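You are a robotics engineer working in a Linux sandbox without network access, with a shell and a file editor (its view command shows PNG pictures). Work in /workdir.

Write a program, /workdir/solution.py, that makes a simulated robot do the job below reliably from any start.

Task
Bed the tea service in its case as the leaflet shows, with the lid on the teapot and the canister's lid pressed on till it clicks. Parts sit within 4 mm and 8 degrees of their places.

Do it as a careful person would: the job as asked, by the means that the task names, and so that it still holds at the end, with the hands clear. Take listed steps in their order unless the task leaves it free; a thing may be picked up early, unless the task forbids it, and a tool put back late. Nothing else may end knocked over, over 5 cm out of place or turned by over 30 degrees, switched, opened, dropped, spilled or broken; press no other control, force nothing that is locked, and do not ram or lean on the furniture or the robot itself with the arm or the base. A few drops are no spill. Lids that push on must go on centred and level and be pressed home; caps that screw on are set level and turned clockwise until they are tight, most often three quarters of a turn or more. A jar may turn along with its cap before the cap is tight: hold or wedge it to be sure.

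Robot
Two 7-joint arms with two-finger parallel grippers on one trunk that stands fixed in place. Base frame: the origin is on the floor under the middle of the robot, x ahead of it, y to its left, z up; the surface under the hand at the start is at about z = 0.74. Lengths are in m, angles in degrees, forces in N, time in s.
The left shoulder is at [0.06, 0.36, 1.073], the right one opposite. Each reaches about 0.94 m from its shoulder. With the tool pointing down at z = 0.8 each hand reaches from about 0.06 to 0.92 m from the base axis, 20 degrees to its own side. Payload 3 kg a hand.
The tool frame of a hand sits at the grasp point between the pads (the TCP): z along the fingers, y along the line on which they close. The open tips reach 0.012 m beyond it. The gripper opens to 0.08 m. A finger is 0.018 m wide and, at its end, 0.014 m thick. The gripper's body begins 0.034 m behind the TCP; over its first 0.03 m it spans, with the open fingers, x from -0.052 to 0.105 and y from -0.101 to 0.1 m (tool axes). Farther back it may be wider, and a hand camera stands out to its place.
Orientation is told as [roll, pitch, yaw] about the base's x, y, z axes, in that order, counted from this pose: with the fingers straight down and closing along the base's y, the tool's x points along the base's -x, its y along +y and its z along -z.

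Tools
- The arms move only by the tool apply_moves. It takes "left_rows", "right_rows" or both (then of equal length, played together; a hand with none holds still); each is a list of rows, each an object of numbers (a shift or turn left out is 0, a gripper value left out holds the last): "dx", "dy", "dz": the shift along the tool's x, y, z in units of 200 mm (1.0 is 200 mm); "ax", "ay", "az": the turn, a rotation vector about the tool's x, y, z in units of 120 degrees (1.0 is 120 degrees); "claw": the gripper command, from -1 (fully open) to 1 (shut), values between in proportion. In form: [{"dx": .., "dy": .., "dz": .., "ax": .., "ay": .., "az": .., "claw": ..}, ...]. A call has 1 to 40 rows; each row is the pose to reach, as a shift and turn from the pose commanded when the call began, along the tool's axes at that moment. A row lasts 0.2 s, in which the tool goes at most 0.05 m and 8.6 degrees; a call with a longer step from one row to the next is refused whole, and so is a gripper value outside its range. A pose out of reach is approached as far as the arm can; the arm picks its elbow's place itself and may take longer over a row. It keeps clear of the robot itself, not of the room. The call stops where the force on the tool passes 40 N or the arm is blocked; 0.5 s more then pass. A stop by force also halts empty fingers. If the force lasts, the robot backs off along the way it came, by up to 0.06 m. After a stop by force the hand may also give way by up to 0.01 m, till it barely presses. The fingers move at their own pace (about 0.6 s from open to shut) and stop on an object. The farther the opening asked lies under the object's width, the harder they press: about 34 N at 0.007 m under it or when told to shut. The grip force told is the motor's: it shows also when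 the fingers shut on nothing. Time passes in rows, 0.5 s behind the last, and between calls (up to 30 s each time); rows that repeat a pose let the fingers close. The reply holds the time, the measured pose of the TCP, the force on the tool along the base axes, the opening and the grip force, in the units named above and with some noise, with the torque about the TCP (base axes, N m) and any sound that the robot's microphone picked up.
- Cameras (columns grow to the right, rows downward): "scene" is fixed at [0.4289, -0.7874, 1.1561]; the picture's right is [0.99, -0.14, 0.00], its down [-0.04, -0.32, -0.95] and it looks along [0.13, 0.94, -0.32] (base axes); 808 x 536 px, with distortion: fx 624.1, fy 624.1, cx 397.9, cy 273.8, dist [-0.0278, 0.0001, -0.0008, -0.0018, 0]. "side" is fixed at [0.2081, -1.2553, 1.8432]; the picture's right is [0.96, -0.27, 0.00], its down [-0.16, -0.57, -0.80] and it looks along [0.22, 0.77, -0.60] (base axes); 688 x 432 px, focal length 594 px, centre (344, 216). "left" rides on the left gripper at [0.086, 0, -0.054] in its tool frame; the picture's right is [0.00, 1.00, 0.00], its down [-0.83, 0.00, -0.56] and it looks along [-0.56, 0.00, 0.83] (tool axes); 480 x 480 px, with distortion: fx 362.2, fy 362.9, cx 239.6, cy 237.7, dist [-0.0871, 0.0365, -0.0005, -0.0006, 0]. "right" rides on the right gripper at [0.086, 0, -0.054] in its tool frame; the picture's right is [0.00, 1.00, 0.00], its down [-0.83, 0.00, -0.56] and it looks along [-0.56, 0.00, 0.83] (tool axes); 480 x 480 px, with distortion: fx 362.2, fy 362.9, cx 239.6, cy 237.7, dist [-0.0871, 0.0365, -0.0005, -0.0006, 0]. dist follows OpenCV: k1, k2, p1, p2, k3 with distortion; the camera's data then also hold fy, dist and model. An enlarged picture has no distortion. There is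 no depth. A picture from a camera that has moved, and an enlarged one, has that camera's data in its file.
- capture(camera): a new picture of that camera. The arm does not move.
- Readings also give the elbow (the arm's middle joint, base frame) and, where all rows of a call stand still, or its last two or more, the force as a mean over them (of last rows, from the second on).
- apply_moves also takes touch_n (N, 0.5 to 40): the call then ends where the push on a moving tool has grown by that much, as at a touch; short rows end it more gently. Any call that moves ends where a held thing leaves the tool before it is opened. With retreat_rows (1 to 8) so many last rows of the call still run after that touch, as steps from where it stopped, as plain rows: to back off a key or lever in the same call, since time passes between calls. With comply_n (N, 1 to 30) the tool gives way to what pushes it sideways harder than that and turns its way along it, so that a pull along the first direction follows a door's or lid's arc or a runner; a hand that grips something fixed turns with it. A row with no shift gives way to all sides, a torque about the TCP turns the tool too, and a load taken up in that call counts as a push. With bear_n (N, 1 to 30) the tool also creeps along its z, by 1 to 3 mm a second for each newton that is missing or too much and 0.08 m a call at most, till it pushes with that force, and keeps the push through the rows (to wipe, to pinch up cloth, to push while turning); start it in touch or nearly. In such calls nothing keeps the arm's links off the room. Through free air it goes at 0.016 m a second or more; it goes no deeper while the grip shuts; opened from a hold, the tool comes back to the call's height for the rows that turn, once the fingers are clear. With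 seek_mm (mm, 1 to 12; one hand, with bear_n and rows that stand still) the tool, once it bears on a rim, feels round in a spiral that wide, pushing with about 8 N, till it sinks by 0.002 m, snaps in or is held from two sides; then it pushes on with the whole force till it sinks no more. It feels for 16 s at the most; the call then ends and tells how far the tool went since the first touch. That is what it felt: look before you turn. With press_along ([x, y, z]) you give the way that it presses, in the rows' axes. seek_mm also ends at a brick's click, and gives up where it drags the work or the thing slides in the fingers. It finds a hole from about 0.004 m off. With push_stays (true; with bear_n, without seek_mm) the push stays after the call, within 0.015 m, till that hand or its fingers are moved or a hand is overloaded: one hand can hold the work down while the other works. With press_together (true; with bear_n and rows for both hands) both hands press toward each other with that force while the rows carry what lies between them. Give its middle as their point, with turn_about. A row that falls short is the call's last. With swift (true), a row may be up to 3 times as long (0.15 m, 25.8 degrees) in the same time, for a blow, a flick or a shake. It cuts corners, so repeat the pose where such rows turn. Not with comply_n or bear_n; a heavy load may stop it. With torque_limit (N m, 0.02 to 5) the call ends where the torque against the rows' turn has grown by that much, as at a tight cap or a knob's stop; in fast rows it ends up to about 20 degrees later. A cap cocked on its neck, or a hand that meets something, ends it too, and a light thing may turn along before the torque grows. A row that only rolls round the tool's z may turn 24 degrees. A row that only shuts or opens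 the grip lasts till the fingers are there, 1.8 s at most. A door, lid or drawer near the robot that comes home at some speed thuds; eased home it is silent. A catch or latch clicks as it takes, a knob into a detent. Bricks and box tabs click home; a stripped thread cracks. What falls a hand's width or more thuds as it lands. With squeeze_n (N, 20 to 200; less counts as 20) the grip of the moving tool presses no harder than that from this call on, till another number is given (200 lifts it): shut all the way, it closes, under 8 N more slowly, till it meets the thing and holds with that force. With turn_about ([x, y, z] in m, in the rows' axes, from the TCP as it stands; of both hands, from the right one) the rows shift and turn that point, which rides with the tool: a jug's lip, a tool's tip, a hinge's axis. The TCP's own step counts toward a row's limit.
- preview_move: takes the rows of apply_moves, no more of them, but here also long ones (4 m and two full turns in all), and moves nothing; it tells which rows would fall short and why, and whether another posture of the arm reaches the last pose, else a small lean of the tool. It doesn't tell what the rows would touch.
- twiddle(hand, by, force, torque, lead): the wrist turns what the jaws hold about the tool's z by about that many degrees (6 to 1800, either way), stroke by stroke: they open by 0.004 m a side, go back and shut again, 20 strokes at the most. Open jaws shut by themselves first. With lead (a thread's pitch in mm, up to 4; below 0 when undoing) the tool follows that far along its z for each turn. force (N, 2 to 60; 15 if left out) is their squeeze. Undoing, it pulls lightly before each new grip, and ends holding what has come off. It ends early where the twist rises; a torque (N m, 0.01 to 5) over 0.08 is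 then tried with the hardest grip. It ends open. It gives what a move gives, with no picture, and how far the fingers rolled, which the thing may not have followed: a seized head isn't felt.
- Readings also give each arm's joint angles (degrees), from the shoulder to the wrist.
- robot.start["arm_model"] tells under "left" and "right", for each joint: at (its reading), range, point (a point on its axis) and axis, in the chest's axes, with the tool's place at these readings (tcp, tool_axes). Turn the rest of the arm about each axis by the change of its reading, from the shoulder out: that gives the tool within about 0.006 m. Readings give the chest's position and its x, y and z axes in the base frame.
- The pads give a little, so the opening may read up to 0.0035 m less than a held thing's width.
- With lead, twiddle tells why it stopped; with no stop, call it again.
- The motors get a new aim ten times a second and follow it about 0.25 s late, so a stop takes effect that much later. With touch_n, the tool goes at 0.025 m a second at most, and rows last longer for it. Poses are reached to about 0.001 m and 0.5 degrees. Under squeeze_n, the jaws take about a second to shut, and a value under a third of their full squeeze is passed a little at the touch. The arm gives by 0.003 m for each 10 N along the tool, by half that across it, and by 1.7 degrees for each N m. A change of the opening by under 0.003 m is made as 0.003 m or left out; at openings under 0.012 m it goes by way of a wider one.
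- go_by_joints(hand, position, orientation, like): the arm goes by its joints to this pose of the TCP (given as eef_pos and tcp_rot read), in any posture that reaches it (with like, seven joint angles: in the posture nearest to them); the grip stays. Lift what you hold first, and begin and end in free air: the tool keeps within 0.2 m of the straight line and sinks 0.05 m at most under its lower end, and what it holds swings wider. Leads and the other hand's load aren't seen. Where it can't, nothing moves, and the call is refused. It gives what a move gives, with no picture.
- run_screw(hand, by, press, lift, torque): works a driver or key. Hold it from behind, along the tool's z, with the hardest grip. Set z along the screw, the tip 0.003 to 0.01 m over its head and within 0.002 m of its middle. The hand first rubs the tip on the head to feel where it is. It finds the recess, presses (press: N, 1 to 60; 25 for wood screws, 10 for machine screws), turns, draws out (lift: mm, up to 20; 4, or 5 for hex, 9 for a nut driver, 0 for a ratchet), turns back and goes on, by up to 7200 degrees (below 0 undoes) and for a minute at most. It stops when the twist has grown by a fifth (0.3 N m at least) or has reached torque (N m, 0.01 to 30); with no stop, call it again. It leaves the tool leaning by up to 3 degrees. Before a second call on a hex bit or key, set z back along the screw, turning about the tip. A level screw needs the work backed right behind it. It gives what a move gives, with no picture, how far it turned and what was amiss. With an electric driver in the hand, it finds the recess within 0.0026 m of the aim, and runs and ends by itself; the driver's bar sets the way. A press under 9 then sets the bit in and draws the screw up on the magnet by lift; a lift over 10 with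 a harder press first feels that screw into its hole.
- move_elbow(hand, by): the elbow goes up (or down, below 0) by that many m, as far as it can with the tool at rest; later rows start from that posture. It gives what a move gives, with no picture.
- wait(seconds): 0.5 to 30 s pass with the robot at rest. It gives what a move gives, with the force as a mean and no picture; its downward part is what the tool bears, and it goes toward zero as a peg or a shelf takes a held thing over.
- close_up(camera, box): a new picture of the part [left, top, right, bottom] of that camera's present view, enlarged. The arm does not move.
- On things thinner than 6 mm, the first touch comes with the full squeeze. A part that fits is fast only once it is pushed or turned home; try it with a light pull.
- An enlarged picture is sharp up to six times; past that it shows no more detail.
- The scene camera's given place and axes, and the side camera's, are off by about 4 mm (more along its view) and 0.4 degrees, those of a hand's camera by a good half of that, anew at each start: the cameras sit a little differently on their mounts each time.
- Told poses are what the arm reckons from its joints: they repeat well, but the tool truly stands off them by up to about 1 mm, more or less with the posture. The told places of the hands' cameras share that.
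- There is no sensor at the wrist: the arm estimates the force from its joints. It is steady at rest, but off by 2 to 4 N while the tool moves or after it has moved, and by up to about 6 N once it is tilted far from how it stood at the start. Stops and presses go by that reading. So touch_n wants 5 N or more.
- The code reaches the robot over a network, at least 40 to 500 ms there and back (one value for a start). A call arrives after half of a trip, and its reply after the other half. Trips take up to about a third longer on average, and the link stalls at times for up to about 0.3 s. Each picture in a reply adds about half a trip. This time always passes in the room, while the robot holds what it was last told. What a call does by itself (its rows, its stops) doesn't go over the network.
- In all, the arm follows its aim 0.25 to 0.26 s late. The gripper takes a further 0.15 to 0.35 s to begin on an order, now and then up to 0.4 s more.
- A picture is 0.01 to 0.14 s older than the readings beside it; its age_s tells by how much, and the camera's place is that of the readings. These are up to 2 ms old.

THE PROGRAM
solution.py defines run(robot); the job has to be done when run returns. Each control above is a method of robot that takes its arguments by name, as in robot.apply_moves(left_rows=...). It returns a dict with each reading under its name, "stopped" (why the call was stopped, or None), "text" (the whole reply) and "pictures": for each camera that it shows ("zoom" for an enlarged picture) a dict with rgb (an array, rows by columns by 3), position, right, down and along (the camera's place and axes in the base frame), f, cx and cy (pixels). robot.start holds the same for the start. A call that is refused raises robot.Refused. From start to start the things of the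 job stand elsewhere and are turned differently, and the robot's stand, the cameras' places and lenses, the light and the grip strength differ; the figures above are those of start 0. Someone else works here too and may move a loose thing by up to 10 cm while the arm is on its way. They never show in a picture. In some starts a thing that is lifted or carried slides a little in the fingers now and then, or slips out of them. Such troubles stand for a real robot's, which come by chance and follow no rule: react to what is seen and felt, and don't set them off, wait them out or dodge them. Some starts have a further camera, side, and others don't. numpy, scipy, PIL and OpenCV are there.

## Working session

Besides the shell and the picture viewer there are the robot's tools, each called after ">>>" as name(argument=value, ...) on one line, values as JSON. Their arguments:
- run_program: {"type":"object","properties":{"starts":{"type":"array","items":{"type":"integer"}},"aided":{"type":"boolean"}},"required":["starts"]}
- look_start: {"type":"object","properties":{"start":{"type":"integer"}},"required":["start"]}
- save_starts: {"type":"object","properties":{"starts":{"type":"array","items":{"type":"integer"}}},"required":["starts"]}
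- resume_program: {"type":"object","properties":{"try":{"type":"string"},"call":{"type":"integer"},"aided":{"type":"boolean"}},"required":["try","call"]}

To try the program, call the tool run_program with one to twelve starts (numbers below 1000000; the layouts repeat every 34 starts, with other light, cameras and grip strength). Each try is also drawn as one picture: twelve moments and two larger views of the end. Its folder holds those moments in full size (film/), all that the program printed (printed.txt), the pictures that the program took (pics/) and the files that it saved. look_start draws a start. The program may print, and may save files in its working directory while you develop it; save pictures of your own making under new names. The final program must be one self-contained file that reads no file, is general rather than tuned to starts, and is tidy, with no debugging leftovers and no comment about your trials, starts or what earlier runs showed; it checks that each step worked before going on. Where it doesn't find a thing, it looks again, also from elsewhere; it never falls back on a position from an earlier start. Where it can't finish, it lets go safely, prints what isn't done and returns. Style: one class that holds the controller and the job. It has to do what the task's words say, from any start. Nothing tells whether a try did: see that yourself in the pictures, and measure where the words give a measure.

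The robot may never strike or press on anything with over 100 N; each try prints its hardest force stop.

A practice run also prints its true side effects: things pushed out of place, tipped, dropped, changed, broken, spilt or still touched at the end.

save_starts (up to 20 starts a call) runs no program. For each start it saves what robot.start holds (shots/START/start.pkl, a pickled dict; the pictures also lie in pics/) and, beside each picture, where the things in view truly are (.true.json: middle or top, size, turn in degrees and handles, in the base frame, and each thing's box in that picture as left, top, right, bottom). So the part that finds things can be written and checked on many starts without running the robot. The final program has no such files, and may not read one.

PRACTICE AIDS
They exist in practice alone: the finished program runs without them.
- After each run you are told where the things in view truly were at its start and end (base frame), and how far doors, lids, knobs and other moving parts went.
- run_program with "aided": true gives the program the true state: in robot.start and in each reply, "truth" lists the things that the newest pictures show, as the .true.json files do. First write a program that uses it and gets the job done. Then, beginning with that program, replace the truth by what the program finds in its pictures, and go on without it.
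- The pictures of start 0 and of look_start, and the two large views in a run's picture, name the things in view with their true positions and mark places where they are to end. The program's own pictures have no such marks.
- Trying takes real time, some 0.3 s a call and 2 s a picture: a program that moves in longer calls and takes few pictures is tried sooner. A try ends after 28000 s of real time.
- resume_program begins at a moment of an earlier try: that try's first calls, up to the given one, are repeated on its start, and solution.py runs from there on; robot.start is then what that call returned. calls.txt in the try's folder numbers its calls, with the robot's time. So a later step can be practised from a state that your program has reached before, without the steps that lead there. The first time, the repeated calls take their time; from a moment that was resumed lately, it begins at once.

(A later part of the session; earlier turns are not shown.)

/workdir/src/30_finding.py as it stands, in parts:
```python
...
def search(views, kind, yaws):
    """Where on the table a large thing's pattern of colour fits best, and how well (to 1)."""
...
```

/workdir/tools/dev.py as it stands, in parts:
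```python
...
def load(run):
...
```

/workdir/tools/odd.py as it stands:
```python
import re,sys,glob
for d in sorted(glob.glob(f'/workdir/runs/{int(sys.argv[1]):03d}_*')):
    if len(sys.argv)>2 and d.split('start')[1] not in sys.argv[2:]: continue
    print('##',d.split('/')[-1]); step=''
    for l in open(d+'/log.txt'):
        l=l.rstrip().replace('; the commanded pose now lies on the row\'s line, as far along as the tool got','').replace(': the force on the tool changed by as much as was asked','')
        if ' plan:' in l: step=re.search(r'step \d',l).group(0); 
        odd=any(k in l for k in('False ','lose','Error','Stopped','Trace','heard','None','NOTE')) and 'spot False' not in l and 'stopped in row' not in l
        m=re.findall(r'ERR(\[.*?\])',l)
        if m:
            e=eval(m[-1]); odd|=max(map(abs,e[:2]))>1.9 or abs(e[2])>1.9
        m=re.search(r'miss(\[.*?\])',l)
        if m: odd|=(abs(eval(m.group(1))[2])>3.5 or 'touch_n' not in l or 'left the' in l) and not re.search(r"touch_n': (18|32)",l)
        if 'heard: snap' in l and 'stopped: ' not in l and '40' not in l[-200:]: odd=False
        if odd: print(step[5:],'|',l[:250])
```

>>> run_program(starts=[2,4,5,7,11,14,16,17,21,26,28,29], aided=true)

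```text
start 2: the program ran to its end; ended at 415 s after 256 calls; force stops 0; side effects: none; picture: runs/011_start2/film.png
truly, at the start (base frame, m): tea service case middle [0.543, 0.332, 0.756], turned 92.0 degrees; clay teapot middle [0.765, 0.505, 0.762], turned 163.0 degrees; clay teapot lid middle [0.767, -0.125, 0.751], turned 74.0 degrees; celadon pitcher middle [0.782, 0.003, 0.768], turned 58.0 degrees; tasting cup middle [0.597, 0.089, 0.758], turned -38.0 degrees; tasting cup middle [0.699, -0.089, 0.758], turned 157.0 degrees; tasting cup middle [0.817, 0.224, 0.758], turned -63.0 degrees; tasting cup middle [0.854, 0.087, 0.758], turned 113.0 degrees; sealed tea canister middle [0.577, -0.081, 0.766], turned 119.0 degrees; bamboo scoop middle [0.898, 0.35, 0.748], turned -138.0 degrees; tea canister lid middle [0.765, 0.344, 0.746], turned 175.0 degrees
truly, at the end (base frame, m): tea service case middle [0.543, 0.332, 0.756], turned 92.0 degrees; clay teapot middle [0.506, 0.258, 0.774], turned 93.0 degrees; clay teapot lid middle [0.507, 0.26, 0.8], turned 77.0 degrees; celadon pitcher middle [0.502, 0.356, 0.78], turned 166.0 degrees; tasting cup middle [0.592, 0.226, 0.77], turned -21.0 degrees; tasting cup middle [0.588, 0.336, 0.77], turned 174.0 degrees; tasting cup middle [0.59, 0.281, 0.77], turned -105.0 degrees; tasting cup middle [0.586, 0.391, 0.77], turned -155.0 degrees; sealed tea canister middle [0.499, 0.429, 0.778], turned 136.0 degrees; bamboo scoop middle [0.579, 0.445, 0.771], turned -88.0 degrees; tea canister lid middle [0.499, 0.429, 0.803], turned 133.0 degrees
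102 lose: missing []

start 4: the program ran to its end; ended at 382 s after 221 calls; force stops 0; side effects: none; picture: runs/011_start4/film.png
truly, at the start (base frame, m): tea service case middle [0.522, 0.066, 0.756], turned 116.0 degrees; clay teapot middle [0.495, 0.303, 0.762], turned -10.0 degrees; clay teapot lid middle [0.516, -0.27, 0.751], turned 13.0 degrees; celadon pitcher middle [0.815, -0.248, 0.768], turned -144.0 degrees; tasting cup middle [0.751, 0.164, 0.758], turned 7.0 degrees; tasting cup middle [0.396, -0.206, 0.758], turned -105.0 degrees; tasting cup middle [0.601, -0.19, 0.758], turned 142.0 degrees; tasting cup middle [0.73, 0.459, 0.758], turned -116.0 degrees; sealed tea canister middle [0.732, 0.032, 0.766], turned -3.0 degrees; bamboo scoop middle [0.747, -0.109, 0.748], turned 172.0 degrees; tea canister lid middle [0.793, 0.294, 0.746], turned -24.0 degrees
truly, at the end (base frame, m): tea service case middle [0.522, 0.067, 0.756], turned 116.0 degrees; clay teapot middle [0.518, -0.015, 0.774], turned 116.0 degrees; clay teapot lid middle [0.517, -0.013, 0.8], turned 114.0 degrees; celadon pitcher middle [0.476, 0.072, 0.78], turned -103.0 degrees; tasting cup middle [0.538, 0.139, 0.77], turned -12.0 degrees; tasting cup middle [0.586, 0.039, 0.77], turned -79.0 degrees; tasting cup middle [0.562, 0.089, 0.77], turned -147.0 degrees; tasting cup middle [0.611, -0.01, 0.77], turned -120.0 degrees; sealed tea canister middle [0.443, 0.139, 0.778], turned 8.0 degrees; bamboo scoop middle [0.509, 0.186, 0.771], turned 116.0 degrees; tea canister lid middle [0.443, 0.139, 0.803], turned -118.0 degrees
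293 lose: missing []

start 5: the program ran to its end; ended at 374 s after 217 calls; force stops 0; side effects: none; picture: runs/011_start5/film.png
truly, at the start (base frame, m): tea service case middle [0.59, 0.0, 0.756], turned -90.0 degrees; clay teapot middle [0.799, 0.306, 0.762], turned -125.0 degrees; clay teapot lid middle [0.75, -0.281, 0.751], turned 6.0 degrees; celadon pitcher middle [0.666, -0.326, 0.768], turned 40.0 degrees; tasting cup middle [0.652, 0.282, 0.758], turned 21.0 degrees; tasting cup middle [0.458, -0.396, 0.758], turned -174.0 degrees; tasting cup middle [0.422, -0.264, 0.758], turned 177.0 degrees; tasting cup middle [0.411, 0.15, 0.758], turned 92.0 degrees; sealed tea canister middle [0.757, -0.079, 0.766], turned -138.0 degrees; bamboo scoop middle [0.632, -0.241, 0.748], turned -70.0 degrees; tea canister lid middle [0.741, 0.207, 0.746], turned -178.0 degrees
truly, at the end (base frame, m): tea service case middle [0.59, -0.001, 0.756], turned -90.0 degrees; clay teapot middle [0.629, 0.072, 0.774], turned -89.0 degrees; clay teapot lid middle [0.63, 0.073, 0.8], turned 19.0 degrees; celadon pitcher middle [0.63, -0.027, 0.78], turned 39.0 degrees; tasting cup middle [0.545, 0.107, 0.77], turned 51.0 degrees; tasting cup middle [0.545, -0.003, 0.77], turned -114.0 degrees; tasting cup middle [0.545, 0.052, 0.77], turned -169.0 degrees; tasting cup middle [0.545, -0.058, 0.77], turned 77.0 degrees; sealed tea canister middle [0.631, -0.101, 0.778], turned -78.0 degrees; bamboo scoop middle [0.55, -0.113, 0.771], turned 90.0 degrees; tea canister lid middle [0.631, -0.101, 0.803], turned -179.0 degrees

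start 7: the program ran to its end; ended at 437 s after 227 calls; force stops 0; side effects: none; picture: runs/011_start7/film.png
truly, at the start (base frame, m): tea service case middle [0.568, 0.075, 0.756], turned -8.0 degrees; clay teapot middle [0.699, 0.405, 0.762], turned 163.0 degrees; clay teapot lid middle [0.822, -0.167, 0.751], turned 45.0 degrees; celadon pitcher middle [0.632, -0.22, 0.768], turned 176.0 degrees; tasting cup middle [0.611, 0.288, 0.758], turned 131.0 degrees; tasting cup middle [0.603, -0.09, 0.758], turned -18.0 degrees; tasting cup middle [0.777, -0.243, 0.758], turned 113.0 degrees; tasting cup middle [0.691, 0.269, 0.758], turned -60.0 degrees; sealed tea canister middle [0.924, -0.264, 0.766], turned 100.0 degrees; bamboo scoop middle [0.784, 0.165, 0.748], turned 87.0 degrees; tea canister lid middle [0.785, 0.248, 0.746], turned -156.0 degrees
truly, at the end (base frame, m): tea service case middle [0.569, 0.074, 0.756], turned -8.0 degrees; clay teapot middle [0.503, 0.124, 0.774], turned -8.0 degrees; clay teapot lid middle [0.503, 0.125, 0.8], turned 112.0 degrees; celadon pitcher middle [0.6, 0.11, 0.78], turned -102.0 degrees; tasting cup middle [0.456, 0.045, 0.77], turned 93.0 degrees; tasting cup middle [0.564, 0.03, 0.77], turned -87.0 degrees; tasting cup middle [0.511, 0.037, 0.77], turned -150.0 degrees; tasting cup middle [0.619, 0.022, 0.77], turned -23.0 degrees; sealed tea canister middle [0.675, 0.1, 0.778], turned 91.0 degrees; bamboo scoop middle [0.675, 0.019, 0.771], turned -8.0 degrees; tea canister lid middle [0.675, 0.1, 0.803], turned -121.0 degrees

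start 11: the program ran to its end; ended at 470 s after 284 calls; force stops 0; side effects: none; picture: runs/011_start11/film.png
truly, at the start (base frame, m): tea service case middle [0.608, 0.19, 0.756], turned 112.0 degrees; clay teapot middle [0.809, 0.355, 0.762], turned 84.0 degrees; clay teapot lid middle [0.818, -0.087, 0.751], turned -116.0 degrees; celadon pitcher middle [0.845, 0.0, 0.768], turned 166.0 degrees; tasting cup middle [0.512, 0.403, 0.758], turned 153.0 degrees; tasting cup middle [0.572, -0.242, 0.758], turned -51.0 degrees; tasting cup middle [0.844, -0.295, 0.758], turned 59.0 degrees; tasting cup middle [0.822, 0.122, 0.758], turned 22.0 degrees; sealed tea canister middle [0.715, -0.203, 0.766], turned 164.0 degrees; bamboo scoop middle [0.71, -0.064, 0.748], turned -122.0 degrees; tea canister lid middle [0.852, 0.219, 0.746], turned -91.0 degrees
truly, at the end (base frame, m): tea service case middle [0.608, 0.19, 0.756], turned 112.0 degrees; clay teapot middle [0.599, 0.107, 0.774], turned 112.0 degrees; clay teapot lid middle [0.599, 0.109, 0.8], turned -34.0 degrees; celadon pitcher middle [0.562, 0.198, 0.78], turned 114.0 degrees; tasting cup middle [0.691, 0.107, 0.77], turned 174.0 degrees; tasting cup middle [0.67, 0.157, 0.77], turned -40.0 degrees; tasting cup middle [0.65, 0.209, 0.77], turned 126.0 degrees; tasting cup middle [0.628, 0.259, 0.77], turned 109.0 degrees; sealed tea canister middle [0.534, 0.267, 0.778], turned -144.0 degrees; bamboo scoop middle [0.602, 0.309, 0.771], turned -68.0 degrees; tea canister lid middle [0.534, 0.267, 0.803], turned 17.0 degrees

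start 14: the program ran to its end; ended at 436 s after 243 calls; force stops 0; side effects: none; picture: runs/011_start14/film.png
truly, at the start (base frame, m): tea service case middle [0.571, 0.146, 0.756], turned 71.0 degrees; clay teapot middle [0.619, 0.429, 0.762], turned 44.0 degrees; clay teapot lid middle [0.736, -0.264, 0.751], turned 69.0 degrees; celadon pitcher middle [0.799, 0.044, 0.768], turned 1.0 degrees; tasting cup middle [0.758, 0.306, 0.758], turned 79.0 degrees; tasting cup middle [0.462, -0.123, 0.758], turned 143.0 degrees; tasting cup middle [0.681, -0.154, 0.758], turned -137.0 degrees; tasting cup middle [0.749, 0.492, 0.758], turned 95.0 degrees; sealed tea canister middle [0.835, -0.066, 0.766], turned 50.0 degrees; bamboo scoop middle [0.827, 0.216, 0.748], turned 47.0 degrees; tea canister lid middle [0.743, 0.4, 0.746], turned 171.0 degrees
truly, at the end (base frame, m): tea service case middle [0.571, 0.147, 0.756], turned 71.0 degrees; clay teapot middle [0.509, 0.091, 0.774], turned 73.0 degrees; clay teapot lid middle [0.51, 0.093, 0.8], turned 64.0 degrees; celadon pitcher middle [0.541, 0.183, 0.78], turned 87.0 degrees; tasting cup middle [0.632, 0.186, 0.77], turned 75.0 degrees; tasting cup middle [0.596, 0.082, 0.77], turned 124.0 degrees; tasting cup middle [0.615, 0.134, 0.77], turned -126.0 degrees; tasting cup middle [0.579, 0.03, 0.77], turned 55.0 degrees; sealed tea canister middle [0.566, 0.254, 0.778], turned 19.0 degrees; bamboo scoop middle [0.645, 0.239, 0.771], turned 71.0 degrees; tea canister lid middle [0.566, 0.254, 0.803], turned 152.0 degrees
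214 lose: missing []

start 16: the program ran to its end; ended at 471 s after 265 calls; force stops 0; side effects: none; picture: runs/011_start16/film.png
truly, at the start (base frame, m): tea service case middle [0.557, -0.041, 0.756], turned 35.0 degrees; clay teapot middle [0.848, 0.289, 0.762], turned -175.0 degrees; clay teapot lid middle [0.782, 0.165, 0.751], turned 70.0 degrees; celadon pitcher middle [0.679, -0.303, 0.768], turned -56.0 degrees; tasting cup middle [0.65, 0.441, 0.758], turned 160.0 degrees; tasting cup middle [0.507, -0.307, 0.758], turned -151.0 degrees; tasting cup middle [0.755, -0.283, 0.758], turned -102.0 degrees; tasting cup middle [0.839, 0.035, 0.758], turned -142.0 degrees; sealed tea canister middle [0.786, -0.046, 0.766], turned 106.0 degrees; bamboo scoop middle [0.832, -0.176, 0.748], turned -65.0 degrees; tea canister lid middle [0.885, 0.176, 0.746], turned 98.0 degrees
truly, at the end (base frame, m): tea service case middle [0.558, -0.04, 0.756], turned 35.0 degrees; clay teapot middle [0.475, -0.049, 0.774], turned 34.0 degrees; clay teapot lid middle [0.475, -0.049, 0.8], turned -16.0 degrees; celadon pitcher middle [0.555, 0.007, 0.78], turned -21.0 degrees; tasting cup middle [0.496, -0.138, 0.77], turned 90.0 degrees; tasting cup middle [0.586, -0.076, 0.77], turned -161.0 degrees; tasting cup middle [0.54, -0.108, 0.77], turned -142.0 degrees; tasting cup middle [0.631, -0.044, 0.77], turned -137.0 degrees; sealed tea canister middle [0.617, 0.051, 0.778], turned 56.0 degrees; bamboo scoop middle [0.672, -0.008, 0.771], turned 35.0 degrees; tea canister lid middle [0.617, 0.051, 0.803], turned 148.0 degrees
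166 lose: missing []

start 17: the program ran to its end; ended at 464 s after 273 calls; force stops 0; side effects: none; picture: runs/011_start17/film.png
truly, at the start (base frame, m): tea service case middle [0.644, 0.087, 0.756], turned -102.0 degrees; clay teapot middle [0.464, 0.33, 0.762], turned -160.0 degrees; clay teapot lid middle [0.573, -0.2, 0.751], turned -144.0 degrees; celadon pitcher middle [0.814, 0.037, 0.768], turned 8.0 degrees; tasting cup middle [0.792, 0.376, 0.758], turned -79.0 degrees; tasting cup middle [0.792, -0.119, 0.758], turned -14.0 degrees; tasting cup middle [0.535, -0.13, 0.758], turned 11.0 degrees; tasting cup middle [0.69, 0.488, 0.758], turned 39.0 degrees; sealed tea canister middle [0.678, -0.183, 0.766], turned 142.0 degrees; bamboo scoop middle [0.852, 0.222, 0.748], turned -50.0 degrees; tea canister lid middle [0.871, 0.325, 0.746], turned -124.0 degrees
truly, at the end (base frame, m): tea service case middle [0.644, 0.087, 0.756], turned -102.0 degrees; clay teapot lid middle [0.697, 0.148, 0.8], turned -126.0 degrees; celadon pitcher middle [0.677, 0.054, 0.78], turned 102.0 degrees; tasting cup middle [0.587, 0.04, 0.77], turned -106.0 degrees; tasting cup middle [0.599, 0.094, 0.77], turned 19.0 degrees; tasting cup middle [0.611, 0.148, 0.77], turned -1.0 degrees; tasting cup middle [0.622, 0.203, 0.77], turned 28.0 degrees; sealed tea canister middle [0.663, -0.019, 0.778], turned 153.0 degrees; bamboo scoop middle [0.582, -0.014, 0.771], turned -102.0 degrees; tea canister lid middle [0.663, -0.019, 0.804], turned -112.0 degrees
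220 lose: missing []

start 21: the program ran to its end; ended at 410 s after 252 calls; force stops 0; side effects: none; picture: runs/011_start21/film.png
truly, at the start (base frame, m): tea service case middle [0.606, 0.015, 0.756], turned -8.0 degrees; clay teapot middle [0.747, 0.496, 0.762], turned 135.0 degrees; clay teapot lid middle [0.783, -0.204, 0.751], turned -158.0 degrees; celadon pitcher middle [0.614, -0.227, 0.768], turned 63.0 degrees; tasting cup middle [0.558, 0.17, 0.758], turned 42.0 degrees; tasting cup middle [0.615, -0.144, 0.758], turned 85.0 degrees; tasting cup middle [0.831, -0.097, 0.758], turned -80.0 degrees; tasting cup middle [0.712, 0.352, 0.758], turned -149.0 degrees; sealed tea canister middle [0.693, -0.336, 0.766], turned 29.0 degrees; bamboo scoop middle [0.852, -0.005, 0.748], turned 106.0 degrees; tea canister lid middle [0.656, 0.209, 0.746], turned -113.0 degrees
truly, at the end (base frame, m): tea service case middle [0.608, 0.014, 0.756], turned -8.0 degrees; clay teapot middle [0.541, 0.064, 0.774], turned -8.0 degrees; clay teapot lid middle [0.54, 0.065, 0.8], turned -76.0 degrees; celadon pitcher middle [0.639, 0.05, 0.78], turned 130.0 degrees; tasting cup middle [0.657, -0.038, 0.77], turned 93.0 degrees; tasting cup middle [0.548, -0.023, 0.77], turned 137.0 degrees; tasting cup middle [0.603, -0.03, 0.77], turned 137.0 degrees; tasting cup middle [0.494, -0.015, 0.77], turned 173.0 degrees; sealed tea canister middle [0.713, 0.039, 0.778], turned -24.0 degrees; bamboo scoop middle [0.713, -0.041, 0.771], turned -8.0 degrees; tea canister lid middle [0.713, 0.039, 0.804], turned -31.0 degrees
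216 lose: missing []

start 26: the program ran to its end; ended at 443 s after 244 calls; force stops 0; side effects: none; picture: runs/011_start26/film.png
truly, at the start (base frame, m): tea service case middle [0.591, -0.003, 0.756], turned -82.0 degrees; clay teapot middle [0.776, 0.402, 0.762], turned 173.0 degrees; clay teapot lid middle [0.726, -0.323, 0.751], turned 130.0 degrees; celadon pitcher middle [0.622, -0.347, 0.768], turned -116.0 degrees; tasting cup middle [0.55, 0.244, 0.758], turned -76.0 degrees; tasting cup middle [0.597, -0.259, 0.758], turned 80.0 degrees; tasting cup middle [0.851, -0.24, 0.758], turned -86.0 degrees; tasting cup middle [0.779, 0.1, 0.758], turned -150.0 degrees; sealed tea canister middle [0.699, -0.235, 0.766], turned -143.0 degrees; bamboo scoop middle [0.804, -0.029, 0.748], turned 65.0 degrees; tea canister lid middle [0.654, 0.222, 0.746], turned 44.0 degrees
truly, at the end (base frame, m): tea service case middle [0.591, -0.004, 0.756], turned -82.0 degrees; clay teapot middle [0.62, 0.074, 0.774], turned -81.0 degrees; clay teapot lid middle [0.62, 0.074, 0.8], turned 168.0 degrees; celadon pitcher middle [0.634, -0.023, 0.78], turned -109.0 degrees; tasting cup middle [0.532, 0.097, 0.77], turned -38.0 degrees; tasting cup middle [0.54, 0.042, 0.77], turned 87.0 degrees; tasting cup middle [0.547, -0.012, 0.77], turned -108.0 degrees; tasting cup middle [0.554, -0.066, 0.77], turned -157.0 degrees; sealed tea canister middle [0.644, -0.098, 0.778], turned -106.0 degrees; bamboo scoop middle [0.567, -0.12, 0.771], turned -82.0 degrees; tea canister lid middle [0.644, -0.098, 0.803], turned 22.0 degrees

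start 28: the program ran to its end; ended at 419 s after 266 calls; force stops 0; side effects: none; picture: runs/011_start28/film.png
truly, at the start (base frame, m): tea service case middle [0.651, 0.016, 0.756], turned -88.0 degrees; clay teapot middle [0.833, 0.074, 0.762], turned -132.0 degrees; clay teapot lid middle [0.709, -0.318, 0.751], turned 75.0 degrees; celadon pitcher middle [0.715, -0.23, 0.768], turned 171.0 degrees; tasting cup middle [0.6, 0.308, 0.758], turned 52.0 degrees; tasting cup middle [0.425, -0.261, 0.758], turned 77.0 degrees; tasting cup middle [0.681, -0.392, 0.758], turned -129.0 degrees; tasting cup middle [0.725, 0.213, 0.758], turned -31.0 degrees; sealed tea canister middle [0.473, 0.042, 0.766], turned -83.0 degrees; bamboo scoop middle [0.465, -0.057, 0.748], turned -12.0 degrees; tea canister lid middle [0.816, 0.255, 0.746], turned -63.0 degrees
truly, at the end (base frame, m): tea service case middle [0.651, 0.016, 0.756], turned -88.0 degrees; clay teapot middle [0.686, 0.088, 0.778], turned 26.0 degrees; clay teapot lid middle [0.689, 0.092, 0.804], turned 105.0 degrees; celadon pitcher middle [0.692, -0.008, 0.78], turned -172.0 degrees; tasting cup middle [0.602, 0.122, 0.77], turned 68.0 degrees; tasting cup middle [0.606, 0.012, 0.77], turned 94.0 degrees; tasting cup middle [0.605, 0.067, 0.77], turned -128.0 degrees; tasting cup middle [0.608, -0.043, 0.77], turned -25.0 degrees; sealed tea canister middle [0.696, -0.083, 0.778], turned -81.0 degrees; bamboo scoop middle [0.614, -0.097, 0.771], turned -88.0 degrees; tea canister lid middle [0.696, -0.083, 0.804], turned -121.0 degrees

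start 29: the program ran to its end; ended at 420 s after 247 calls; force stops 0; side effects: none; picture: runs/011_start29/film.png
truly, at the start (base frame, m): tea service case middle [0.69, 0.069, 0.756], turned -90.0 degrees; clay teapot middle [0.558, 0.305, 0.762], turned -159.0 degrees; clay teapot lid middle [0.821, -0.053, 0.751], turned 179.0 degrees; celadon pitcher middle [0.446, -0.019, 0.768], turned 10.0 degrees; tasting cup middle [0.699, 0.402, 0.758], turned -7.0 degrees; tasting cup middle [0.534, -0.242, 0.758], turned -48.0 degrees; tasting cup middle [0.676, -0.301, 0.758], turned 131.0 degrees; tasting cup middle [0.852, 0.084, 0.758], turned -152.0 degrees; sealed tea canister middle [0.655, -0.127, 0.766], turned 83.0 degrees; bamboo scoop middle [0.524, 0.152, 0.748], turned 65.0 degrees; tea canister lid middle [0.84, 0.336, 0.746], turned 70.0 degrees
truly, at the end (base frame, m): tea service case middle [0.69, 0.067, 0.756], turned -90.0 degrees; clay teapot middle [0.73, 0.14, 0.774], turned -89.0 degrees; clay teapot lid middle [0.729, 0.138, 0.8], turned 59.0 degrees; celadon pitcher middle [0.73, 0.043, 0.78], turned 24.0 degrees; tasting cup middle [0.645, 0.175, 0.77], turned 8.0 degrees; tasting cup middle [0.645, 0.066, 0.77], turned -3.0 degrees; tasting cup middle [0.645, 0.12, 0.77], turned 176.0 degrees; tasting cup middle [0.645, 0.011, 0.77], turned -152.0 degrees; sealed tea canister middle [0.73, -0.033, 0.778], turned 83.0 degrees; bamboo scoop middle [0.649, -0.044, 0.771], turned 90.0 degrees; tea canister lid middle [0.731, -0.033, 0.804], turned 55.0 degrees
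```

```bash
cd /workdir; head -22 runs/011_start28/log.txt | cut -c1-260; echo; grep -h -B3 -A1 "lose:" runs/011_*/log.txt | cut -c1-220
```

```text
18 take_stock: True views4 case [650.0, 18.0, 740.0] y-87.0 t0.0 leaflet [942.0, 26.0, 740.0] y-102.0 t0.0 white cup:1.00 teapot:0.96 canister lid:0.94 scoop:0.92 white cup:0.83 green cup:0.71 canister:0.70 teapot lid:0.70 pitcher:0.64 green cup:0.61 missing [
34 calibrate: right [-0.6, 1.0, 1.0] [0.11, -0.0, -0.04] case [652.6, 16.6, 740.0] y-88.3 t0.0 q[1.0, 1.0, 1.0]
57 calibrate: left [-1.5, 0.1, 0.3] [-0.11, 0.37, -0.01] case [651.0, 17.3, 740.0] y-88.2 t0.0 q[1.0, 1.0, 1.0]
57 plan: == step 0 teapot at [834.5, 75.6, 740.0] y-132.0 t0.0 -> left cost 12.8 polar [0.83, -20.16, 0.77, -86.79, 11.0, 10.0] spot [720.0, 330.0, 740.0] y-30.0 t0.0
63 follow_part: #10 True teapot q0.76 sh1.00 d[0.8, 0.3, 0.0] t0.0 ERR[-0.8, -0.9, -0.5] tt0 dy-0 both[0.76, 0.74]
68 follow_part: #11 True teapot q0.70 sh0.89 d[0.5, -0.1, 0.0] t0.0 ERR[-1.1, -1.4, -0.5] tt0 dy-0 both[0.7, 0.66]
72 follow_held: #12 True teapot q0.74 t0.1 chg[0.1, 0.8, -0.2] ERR[-1.4, -1.2, 0.2] tt0 dy0 TRUEIN[-0.0, 0.0, 10.0] w0.058
76 follow_held: #13 True teapot q0.67 t0.2 chg[-0.7, -0.0, -0.5] ERR[0.9, -0.5, 0.5] tt0 dy-0 TRUEIN[-2.0, 0.0, 9.0] w0.058
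83 plan: == step 0 teapot at [720.0, 330.0, 740.0] y-30.0 t0.0 -> left cost 0.5 polar [0.66, -2.6, 0.77, 17.6, 0.0, 0.0] spot False
85 follow_part: #14 True teapot q0.88 sh1.00 d[0.6, 1.4, 0.0] t0.0 ERR[1.2, -0.3, -0.5] tt0 dy0 both[0.88, 0.68]
90 follow_part: #15 True teapot q0.71 sh0.97 d[-0.0, -0.5, 0.0] t0.0 ERR[3.4, -1.2, -0.5] tt0 dy-179 both[0.7, 0.71]
96 follow_part: #16 True teapot q0.72 sh0.97 d[-0.6, -0.2, 0.0] t0.0 ERR[-2.4, 0.1, -0.5] tt0 dy107 both[0.57, 0.72]
102 follow_part: #17 True teapot q0.67 sh0.98 d[0.2, -0.4, 0.0] t0.0 ERR[1.9, -1.9, -0.5] tt0 dy-111 both[0.53, 0.67]
105 follow_held: #18 True teapot q0.63 t0.4 chg[1.6, 0.2, 0.1] ERR[-1.2, -0.6, 0.5] tt2 dy-116 TRUEIN[-1.0, 1.0, 9.0] w0.0576
110 follow_held: #19 True teapot q0.76 t0.6 chg[0.0, -0.5, 0.1] ERR[0.8, 0.2, 1.3] tt2 dy-116 TRUEIN[-0.0, 0.0, 10.0] w0.0576
110 follow_case: #19 True case q0.91 sh0.33 d[0.1, -0.8, 0.4] t0.0 ERR[0.1, 0.5, 0.9] tt0 dy-0
113 follow_held: #20 True teapot q0.77 t0.3 chg[-0.7, 0.1, -0.2] ERR[0.4, 0.1, 0.8] tt1 dy-116 TRUEIN[-1.0, 0.0, 9.0] w0.0576
113 follow_case: #20 True case q0.96 sh0.16 d[0.2, -0.1, 0.5] t0.0 ERR[0.3, 0.4, 1.0] tt0 dy-0
117 play: left ok=False miss[0.8, 0.1, 7.9] F[1.4, 0.4, 2.0] w0.0576 {'touch_n': 7.0} stopped in row 10 (left hand): the force on the tool changed by as much as was asked; the commanded pose now lies on the row's line, as far along as the tool got
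119 follow_held: #21 True teapot q0.75 t0.2 chg[-0.5, -0.2, 0.3] ERR[0.8, 0.1, 0.8] tt0 dy-116 TRUEIN[-1.0, 0.0, 9.0] w0.0576
119 follow_case: #21 True case q0.96 sh0.16 d[-0.1, 0.0, 0.5] t0.0 ERR[0.2, 0.4, 1.0] tt0 dy-0
123 play: left ok=False miss[0.8, 0.1, 7.8] F[0.3, 0.9, 1.9] w0.0576 {'touch_n': 7.0} stopped in row 10 (left hand): the force on the tool changed by as much as was asked; the commanded pose now lies on the row's line, as far along as the tool got

204 play: right ok=False miss[0.4, 0.5, 0.0] F[1.4, -0.6, -0.6] w0.0369 {} stopped in row 5 (right hand): the held thing left the tool; the commanded pose is now the measured one
204 follow_held: #35 False canister q0.10 t0.2 chg[2.0, -3.4, 0.7] ERR[14.4, 28.5, 85.0] tt0 TRUEIN[-33.0, 32.0, 97.0] w0.0369
208 play: right ok=False miss[-0.3, 1.6, 15.7] F[-0.5, 0.6, -1.1] w0.0 {'touch_n': 7.0} stopped in row 4 (right hand): the force on the tool changed by as much as was asked; the commanded pose now lies on the row's line,
214 lose: missing []
214 plan: == step 3 canister at [736.0, -0.5, 740.0] y0.0 t0.0 -> left cost 0.5 polar [0.77, -28.07, 0.78, -1.93, 0.0, 0.0] spot False
--
154 follow_part: #28 True canister q0.73 sh1.00 d[0.2, 0.2, 0.0] t0.0 ERR[0.3, -0.6, 0.0] tt0
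159 follow_part: #29 True canister q0.96 sh1.00 d[0.2, -0.2, 0.0] t0.0 ERR[1.0, 0.2, 0.0] tt0
163 play: right ok=False miss[-0.9, -0.3, -0.6] F[1.5, 1.7, -0.7] w0.0 {} stopped in row 4 (right hand): the held thing left the tool; the commanded pose is now the measured one
166 lose: missing []
166 plan: == step 3 canister at [794.3, -60.1, 740.0] y0.0 t0.0 -> right cost 1.4 polar [0.79, 22.22, 0.78, 37.78, 0.0, 0.0] spot False
--
212 follow_part: #36 True canister q0.94 sh1.00 d[-0.2, 0.0, 0.0] t0.0 ERR[-0.3, 1.1, 0.0] tt0
216 follow_held: #37 False canister q0.11 t0.0 chg[3.0, -1.7, 0.0] ERR[-16.4, 14.1, 84.5] tt1 TRUEIN[3.0, -21.0, 100.0] w0.0474
217 play: right ok=False miss[16.1, -155.0, 0.1] F[0.2, -1.7, -0.2] w0.0 {} stopped in row 1 (right hand): the held thing left the tool; the commanded pose is now the measured one
220 lose: missing []
220 plan: == step 3 canister at [700.7, -197.5, 740.0] y-0.0 t0.0 -> right cost 0.4 polar [0.66, 14.23, 0.78, 0.77, 0.0, 0.0] spot False
--
82 plan: == step 1 teapot lid at [764.5, -124.3, 740.0] y0.0 t0.0 -> right cost 0.8 polar [0.74, 18.5, 0.77, -3.5, 0.0, 0.0] spot False
92 follow_part: #17 True teapot lid q0.72 sh1.00 d[-0.4, -0.0, 0.0] t0.0 ERR[0.2, -1.1, 0.5] tt0
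98 follow_part: #18 False teapot lid q0.08 sh0.80 d[0.4, -0.5, 0.0] t0.0 ERR[40.9, 34.3, 0.5] tt0
102 lose: missing []
102 plan: == step 1 teapot lid at [724.9, -158.1, 740.0] y0.0 t0.0 -> right cost 0.7 polar [0.69, 16.89, 0.77, 28.11, 0.0, 0.0] spot False
--
204 plan: == step 5 white cup at [712.8, 350.2, 740.0] y-0.0 t0.0 -> left cost 0.4 polar [0.65, -0.86, 0.77, 0.86, 0.0, 0.0] spot False
207 follow_part: #41 True white cup q0.97 sh1.00 d[-0.3, -0.0, 0.0] t0.0 ERR[0.4, -1.8, -0.5] tt0
212 follow_part: #42 False white cup q0.03 sh0.93 d[0.6, -0.0, 0.0] t0.0 ERR[-97.4, 23.4, -0.5] tt0
216 lose: missing []
216 plan: == step 5 white cup at [558.1, 168.0, 740.0] y-0.0 t0.0 -> left cost 0.6 polar [0.53, -21.08, 0.77, -23.92, 0.0, 0.0] spot False
--
281 follow_part: #52 True green cup q0.82 sh1.00 d[-0.3, -0.6, 0.0] t0.0 ERR[0.0, 0.9, -0.5] tt0
286 follow_part: #53 False green cup q0.01 sh0.93 d[-0.3, 0.2, 0.0] t0.0 ERR[74.8, 63.8, -0.5] tt0
293 play: left ok=False miss[-22.5, 23.0, -0.0] F[-0.9, -1.6, -1.0] w0.0799 {} left hand out of reach, approached as far as the arm can: row 18 (row 18: the arm is stretched; short by 0.033 m and 0.0 degrees)
293 lose: missing []
293 plan: == step 7 green cup at [521.5, -247.9, 740.0] y-0.0 t0.0 -> left cost 0.8 polar [0.76, -52.79, 0.77, -22.21, 0.0, 0.0] spot False
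```

```bash
cd /workdir; cat > tools/slides.py <<'E'
import re,sys,glob,numpy as np
for d in sorted(sum((glob.glob(f'/workdir/runs/{int(a):03d}_*') for a in sys.argv[1:]),[])):
    seq=[]; 
    def flush():
        if len(seq)>1:
            a=np.array([s[1] for s in seq])
            if np.ptp(a,axis=0).max()>2.5 or max(s[2] for s in seq)>3: print(d.split('/')[-1],name,' '.join(f'#{s[0]}{[int(v) for v in s[1]]}t{s[2]}e{s[3]}q{s[4]}' for s in seq))
        seq.clear()
    for l in open(d+'/log.txt'):
        if ' plan:' in l: flush()
        m=re.search(r'follow_held: #(\d+) \w+ ([a-z ]+) q([\d.]+).*ERR(\[.*?\]) tt(\d+).*TRUEIN(\[.*?\])',l)
        if m: name=m.group(2); seq.append((m.group(1),eval(m.group(6)),int(m.group(5)),round(float(np.linalg.norm(eval(m.group(4)))),1),m.group(3)))
    flush()
E
python tools/slides.py 11; python tools/odd.py 11 | grep -v -E "follow_(part|case|bedded|held): #[0-9]+ True" | cut -c1-210 | grep -v "start28" | head -70
```

```text
011_start11 scoop #87[0, 0, 12]t0e0.9q0.85 #88[1, 0, 15]t0e1.8q0.92 #89[1, 0, 15]t1e1.4q0.95
011_start14 canister #34[-6, 0, 18]t0e1.3q0.93 #35[-33, 32, 97]t0e90.8q0.10
011_start16 scoop #77[-1, 1, 10]t6e2.3q0.84 #78[-1, 1, 10]t6e1.0q0.73
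011_start2 scoop #78[4, 0, 15]t6e0.9q0.62 #79[4, 0, 14]t7e1.4q0.64
011_start28 scoop #78[0, 0, 12]t0e1.0q0.87 #79[1, 1, 18]t0e2.0q0.92 #80[0, 0, 18]t0e2.0q0.81
## 011_start11
1 | 119 follow_held: #22 False teapot lid q0.49 t0.0 chg[-0.6, -0.5, 0.2] ERR[-0.2, 0.1, -0.4] tt1 TRUEIN[-0.0, -0.0, 14.0] w0.0118
## 011_start14
3 | 204 play: right ok=False miss[0.4, 0.5, 0.0] F[1.4, -0.6, -0.6] w0.0369 {} stopped in row 5 (right hand): the held thing left the tool; the commanded pose is now the measured one
3 | 204 follow_held: #35 False canister q0.10 t0.2 chg[2.0, -3.4, 0.7] ERR[14.4, 28.5, 85.0] tt0 TRUEIN[-33.0, 32.0, 97.0] w0.0369
3 | 208 play: right ok=False miss[-0.3, 1.6, 15.7] F[-0.5, 0.6, -1.1] w0.0 {'touch_n': 7.0} stopped in row 4 (right hand)
3 | 214 lose: missing []
## 011_start16
3 | 163 play: right ok=False miss[-0.9, -0.3, -0.6] F[1.5, 1.7, -0.7] w0.0 {} stopped in row 4 (right hand): the held thing left the tool; the commanded pose is now the measured one
3 | 166 lose: missing []
## 011_start17
 | 19 take_stock: False views4 case [642.0, 82.0, 740.0] y-102.0 t0.0 leaflet [958.0, 18.0, 740.0] y-84.0 t0.0 white cup:0.91 white cup:0.90 teapot:0.85 canister lid:0.82 scoop:0.80 canister:0.74 teapot lid:0.6
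 | 26 take_stock: False views5 case [642.0, 82.0, 740.0] y-102.0 t0.0 leaflet [958.0, 18.0, 740.0] y-84.0 t0.0 white cup:0.91 white cup:0.90 teapot:0.85 canister lid:0.82 scoop:0.80 canister:0.74 teapot lid:0.6
 | 37 take_stock: False views6 case [642.0, 82.0, 740.0] y-102.0 t0.0 leaflet [958.0, 18.0, 740.0] y-84.0 t0.0 white cup:0.91 white cup:0.90 teapot:0.85 canister lid:0.82 scoop:0.80 canister:0.74 teapot lid:0.6
 | 54 play: left ok=False miss[-13.9, 5.8, -0.6] F[2.7, 0.2, -1.1] w0.0801 {} left hand out of reach, approached as far as the arm can: row 23 (row 23: the arm is stretched; short by 0.015 m and 0.0 degrees)
3 | 216 follow_held: #37 False canister q0.11 t0.0 chg[3.0, -1.7, 0.0] ERR[-16.4, 14.1, 84.5] tt1 TRUEIN[3.0, -21.0, 100.0] w0.0474
3 | 217 play: right ok=False miss[16.1, -155.0, 0.1] F[0.2, -1.7, -0.2] w0.0 {} stopped in row 1 (right hand): the held thing left the tool; the commanded pose is now the measured one
3 | 220 lose: missing []
## 011_start2
1 | 98 follow_part: #18 False teapot lid q0.08 sh0.80 d[0.4, -0.5, 0.0] t0.0 ERR[40.9, 34.3, 0.5] tt0
1 | 102 lose: missing []
## 011_start21
4 | 203 play: left ok=False miss[1.0, -0.7, 12.9] F[-5.3, 5.4, 24.0] w0.0 {'touch_n': 32}
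4 | 204 play: left ok=False miss[-1.5, 1.1, -13.8] F[-0.3, 1.1, 0.3] w0.0 {}
5 | 212 follow_part: #42 False white cup q0.03 sh0.93 d[0.6, -0.0, 0.0] t0.0 ERR[-97.4, 23.4, -0.5] tt0
5 | 216 lose: missing []
## 011_start26
4 | 229 play: left ok=False miss[-1.0, 1.4, -12.8] F[-1.4, 0.2, -0.6] w0.0 {}
0 | 117 play: left ok=False miss[0.8, 0.1, 7.9] F[1.4, 0.4, 2.0] w0.0576 {'touch_n': 7.0} stopped in row 10 (left hand)
0 | 123 play: left ok=False miss[0.8, 0.1, 7.8] F[0.3, 0.9, 1.9] w0.0576 {'touch_n': 7.0} stopped in row 10 (left hand)
0 | 129 play: left ok=False miss[0.7, 0.2, 7.6] F[0.3, 0.4, 0.6] w0.0576 {'touch_n': 7.0} stopped in row 10 (left hand)
0 | 134 play: left ok=False miss[0.4, -0.1, 7.6] F[1.4, -0.2, 1.6] w0.0576 {'touch_n': 7.0} stopped in row 10 (left hand)
0 | 139 follow_bedded: #24 False teapot q0.15 sh1.00 d[-0.1, 0.9, 0.5] t0.1 ERR[-0.3, 0.7, -4.0] tt8 dy-116
1 | 162 follow_bedded: #28 False teapot q0.13 sh0.65 d[0.1, 0.9, 0.4] t0.1 ERR[1.2, 0.4, -4.1] tt8 dy-117
1 | 164 follow_bedded: #29 False teapot q0.13 sh0.51 d[0.3, 1.2, 0.4] t0.3 ERR[1.3, 0.8, -4.1] tt8 dy-117
1 | 167 play: right ok=False miss[0.3, 0.8, 8.7] F[0.9, 0.5, 0.3] w0.0119 {'touch_n': 7.0} stopped in row 4 (right hand)
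1 | 168 follow_bedded: #30 False teapot q0.09 sh0.52 d[-0.2, 0.1, -0.0] t0.2 ERR[3.7, 1.6, -4.5] tt10 dy-116
1 | 171 play: right ok=False miss[0.1, 0.0, 7.9] F[0.8, 1.0, -0.1] w0.0119 {'touch_n': 7.0} stopped in row 6 (right hand)
1 | 173 follow_bedded: #31 False teapot q0.08 sh0.51 d[-0.1, 0.1, 0.1] t0.1 ERR[3.8, 1.8, -4.4] tt10 dy-116
1 | 176 play: right ok=False miss[0.4, 0.4, 7.9] F[1.2, 0.9, -0.3] w0.0119 {'touch_n': 7.0} stopped in row 5 (right hand)
1 | 177 follow_bedded: #32 False teapot q0.19 sh0.51 d[-1.2, 0.3, 0.1] t0.3 ERR[2.6, 2.0, -4.4] tt10 dy-116
1 | 180 play: right ok=False miss[0.2, 0.1, 8.0] F[1.0, 1.6, 1.0] w0.0119 {'touch_n': 7.0} stopped in row 5 (right hand)
1 | 183 follow_bedded: #33 False teapot lid q0.32 sh1.00 d[-0.0, 2.0, 1.5] t0.6 ERR[0.1, 1.1, -1.5] tt10
4 | 269 play: left ok=False miss[0.4, -0.3, 12.7] F[-6.0, 3.7, 21.5] w0.0 {'touch_n': 32}
## 011_start29
## 011_start4
0 | 76 follow_held: #13 False teapot q0.46 t0.4 chg[0.4, 0.5, 0.0] ERR[0.1, -0.0, 0.7] tt0 dy0 TRUEIN[-1.0, -0.0, 8.0] w0.0576
7 | 286 follow_part: #53 False green cup q0.01 sh0.93 d[-0.3, 0.2, 0.0] t0.0 ERR[74.8, 63.8, -0.5] tt0
7 | 293 play: left ok=False miss[-22.5, 23.0, -0.0] F[-0.9, -1.6, -1.0] w0.0799 {} left hand out of reach, approached as far as the arm can: row 18 (row 18: the arm is stretched; short by 0.033 m and 0.0 degree
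7 | 293 lose: missing []
## 011_start5
## 011_start7
```

```bash
cd /workdir; for s in 2 4 5 7 11 14 16 17 21 26 28 29; do echo "== $s"; awk '/== step 4/{f=1} /== step 5/{f=0} f' runs/011_start$s/log.txt | grep -E "play|follow_bedded" | tail -n +3 | sed 's/: the force on the tool changed.*//; s/follow_bedded/fb/' | cut -c1-150; done
```

```text
== 2
234 play: left ok=False miss[0.4, -0.2, 3.2] F[-0.9, -0.7, 2.2] w0.0481 {'touch_n': 7.0} stopped in row 7 (left hand)
236 fb: #47 True canister lid q0.87 sh1.00 d[-0.0, -0.3, 0.8] t0.3 ERR[0.6, -0.4, -0.7] tt0
242 play: left ok=False miss[-0.1, 0.1, 12.2] F[-0.1, -0.9, 2.1] w0.0 {'touch_n': 18} heard: snap stopped in row 11 (left hand)
== 4
197 play: left ok=False miss[0.4, -0.5, 2.7] F[-1.4, -0.8, 1.2] w0.0475 {'touch_n': 7.0} stopped in row 7 (left hand)
200 fb: #39 True canister lid q0.81 sh1.00 d[0.5, -0.2, 1.2] t0.4 ERR[0.5, -0.1, -0.3] tt0
206 play: left ok=False miss[0.8, -0.3, 12.5] F[-0.3, -1.1, 0.4] w0.0 {'touch_n': 18} heard: snap stopped in row 13 (left hand)
== 5
199 play: left ok=False miss[0.2, -0.2, 2.9] F[0.4, -1.5, 4.4] w0.0479 {'touch_n': 7.0} stopped in row 7 (left hand)
202 fb: #41 True canister lid q0.90 sh1.00 d[-0.0, -0.2, 1.1] t0.1 ERR[0.3, -0.5, -0.4] tt0
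208 play: left ok=False miss[0.7, -0.5, 12.4] F[-0.2, -0.3, 1.5] w0.0 {'touch_n': 18} heard: snap stopped in row 15 (left hand)
== 7
257 fb: #44 True canister lid q0.91 sh1.00 d[0.8, -0.5, 1.5] t0.1 ERR[0.9, 0.4, 0.0] tt0
264 play: left ok=False miss[0.8, -0.1, 12.1] F[0.1, 0.4, -0.8] w0.0 {'touch_n': 18} heard: snap stopped in row 15 (left hand)
== 11
272 play: left ok=False miss[0.4, 0.6, 3.0] F[-1.8, -2.5, -1.0] w0.0474 {'touch_n': 7.0} stopped in row 7 (left hand)
275 fb: #52 True canister lid q0.79 sh1.00 d[0.6, 0.0, 1.0] t0.5 ERR[0.9, -0.1, -0.5] tt0
280 play: left ok=False miss[0.3, 0.4, 12.3] F[-0.2, 0.5, 2.3] w0.0 {'touch_n': 18} heard: snap stopped in row 12 (left hand)
== 14
273 fb: #48 True canister lid q0.94 sh1.00 d[0.3, -0.3, 1.7] t0.3 ERR[-0.3, 1.2, 0.2] tt0
279 play: left ok=False miss[0.7, -0.2, 12.3] F[-0.6, -0.6, 2.8] w0.0 {'touch_n': 18} heard: snap stopped in row 14 (left hand)
== 16
248 fb: #46 True canister lid q0.76 sh1.00 d[0.4, -0.6, 1.1] t0.2 ERR[-0.2, -1.0, -0.4] tt0
254 play: left ok=False miss[0.6, -0.1, 11.5] F[-0.7, 0.1, 3.0] w0.0 {'touch_n': 18} heard: snap stopped in row 16 (left hand)
== 17
292 play: left ok=False miss[0.5, -0.1, 2.9] F[1.8, 1.6, 1.8] w0.0477 {'touch_n': 7.0} stopped in row 7 (left hand)
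295 fb: #54 True canister lid q0.81 sh1.00 d[-0.1, -0.1, 1.1] t0.4 ERR[-0.2, -0.3, -0.4] tt0
301 play: left ok=False miss[0.2, -1.0, 13.5] F[3.2, 1.7, 1.7] w0.0 {'touch_n': 18} heard: snap stopped in row 16 (left hand)
== 21
191 play: left ok=False miss[0.2, -0.4, 3.4] F[-0.5, 0.5, 0.6] w0.0475 {'touch_n': 7.0} stopped in row 7 (left hand)
193 fb: #40 True canister lid q0.90 sh1.00 d[0.6, -0.4, 1.6] t0.2 ERR[0.6, -1.5, 0.1] tt0
199 play: left ok=False miss[0.1, -0.6, 13.5] F[0.2, 3.0, 2.6] w0.0 {'touch_n': 18} stopped in row 13 (left hand)
203 play: left ok=False miss[1.0, -0.7, 12.9] F[-5.3, 5.4, 24.0] w0.0 {'touch_n': 32} 
204 play: left ok=False miss[-1.5, 1.1, -13.8] F[-0.3, 1.1, 0.3] w0.0 {} 
== 26
216 fb: #40 True canister lid q0.86 sh1.00 d[0.1, -0.2, 1.0] t0.2 ERR[0.1, 0.5, -0.5] tt0
223 play: left ok=False miss[0.5, -0.6, 13.2] F[-0.2, 1.3, 1.5] w0.0 {'touch_n': 18} stopped in row 15 (left hand)
228 play: left ok=False miss[0.6, -0.3, 11.8] F[-5.6, 4.8, 20.9] w0.0 {'touch_n': 32} heard: snap
229 play: left ok=False miss[-1.0, 1.4, -12.8] F[-1.4, 0.2, -0.6] w0.0 {} 
== 28
259 fb: #51 True canister lid q0.83 sh1.00 d[0.8, -0.4, 1.2] t0.3 ERR[0.1, 0.4, -0.3] tt0
265 play: left ok=False miss[0.7, -1.3, 13.7] F[0.3, -0.4, 3.8] w0.0 {'touch_n': 18} stopped in row 16 (left hand)
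269 play: left ok=False miss[0.4, -0.3, 12.7] F[-6.0, 3.7, 21.5] w0.0 {'touch_n': 32} 
270 play: left ok=False miss[-0.6, 1.1, -14.1] F[0.0, -1.1, 1.1] w0.0 {} heard: snap
== 29
227 fb: #43 True canister lid q0.87 sh1.00 d[0.4, -0.3, 1.2] t0.1 ERR[-0.1, 0.8, -0.3] tt0
233 play: left ok=False miss[1.3, -0.5, 13.0] F[1.3, -0.1, 2.1] w0.0 {'touch_n': 18} heard: snap stopped in row 16 (left hand)
```

```bash
cd /workdir; grep -c snap runs/011_*/log.txt | tr '\n' ' '; grep -h "heard" runs/011_*/log.txt | grep -v snap | cut -c1-200; cat runs/011_start21/printed.txt | head; python - <<'E'
import pickle,glob,collections,re
C=collections.Counter()
for d in glob.glob('/workdir/runs/01[01]_*'):
    for e in pickle.load(open(d+'/log.pkl','rb')):
        if e[0]=='play':
            R=e[5]
            for l in R['text'].split('\n'):
                if l and not l.startswith(('left_','right_','chest','t:')): C[re.sub(r'[\d.]+','#',l)[:230]]+=1
            C['STOPPED '+re.sub(r'[\d.]+','#',str(R['stopped']))[:150]]+=1; keys=list(R)
for k,v in C.most_common(): print(v,k)
print(keys)
E
```

```text
runs/011_start11/log.txt:1 runs/011_start14/log.txt:1 runs/011_start16/log.txt:1 runs/011_start17/log.txt:1 runs/011_start2/log.txt:1 runs/011_start21/log.txt:0 runs/011_start26/log.txt:1 runs/011_start28/log.txt:1 runs/011_start29/log.txt:1 runs/011_start4/log.txt:1 runs/011_start5/log.txt:1 runs/011_start7/log.txt:1 216 lose: missing []
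2536 STOPPED None
1480 left joints allow a turn about the tool's z of: [#, -#]
1129 right joints allow a turn about the tool's z of: [#, -#]
251 stops so far: #, the hardest at # N
50 stopped in row # (left hand): the force on the tool changed by as much as was asked; the commanded pose now lies on the row's line, as far along as the tool got
50 STOPPED stopped in row # (left hand): the force on the tool changed by as much as was asked; the commanded pose now lies on the row's line, as far along as th
17 stopped in row # (right hand): the force on the tool changed by as much as was asked; the commanded pose now lies on the row's line, as far along as the tool got
17 STOPPED stopped in row # (right hand): the force on the tool changed by as much as was asked; the commanded pose now lies on the row's line, as far along as t
15 heard: snap
4 stopped in row # (right hand): the held thing left the tool; the commanded pose is now the measured one
4 STOPPED stopped in row # (right hand): the held thing left the tool; the commanded pose is now the measured one
2 left hand out of reach, approached as far as the arm can: row # (row #: the arm is stretched; short by # m and # degrees)
1 stopped in row # (left hand): the force on the tool passed its limit at # N (the readings are from after the stop); the commanded pose is now the measured one
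1 STOPPED stopped in row # (left hand): the force on the tool passed its limit at # N (the readings are from after the stop); the commanded pose is now the meas
1 heard: thud
1 stopped in row # (right hand): the force on the tool passed its limit at # N (the readings are from after the stop); the commanded pose is now the measured one
1 STOPPED stopped in row # (right hand): the force on the tool passed its limit at # N (the readings are from after the stop); the commanded pose is now the mea
['stopped', 'text', 't', 'left_eef_pos', 'left_tcp_rot', 'left_wrist_force', 'left_moment', 'left_gripper_width', 'left_gripper_force', 'left_joint angles', 'left_elbow', 'right_eef_pos', 'right_tcp_rot', 'right_wrist_force', 'right_moment', 'right_gripper_width', 'right_gripper_force', 'right_joint angles', 'right_elbow', "left joints allow a turn about the tool's z of", 'chest position', 'chest axes', 'truth']
```

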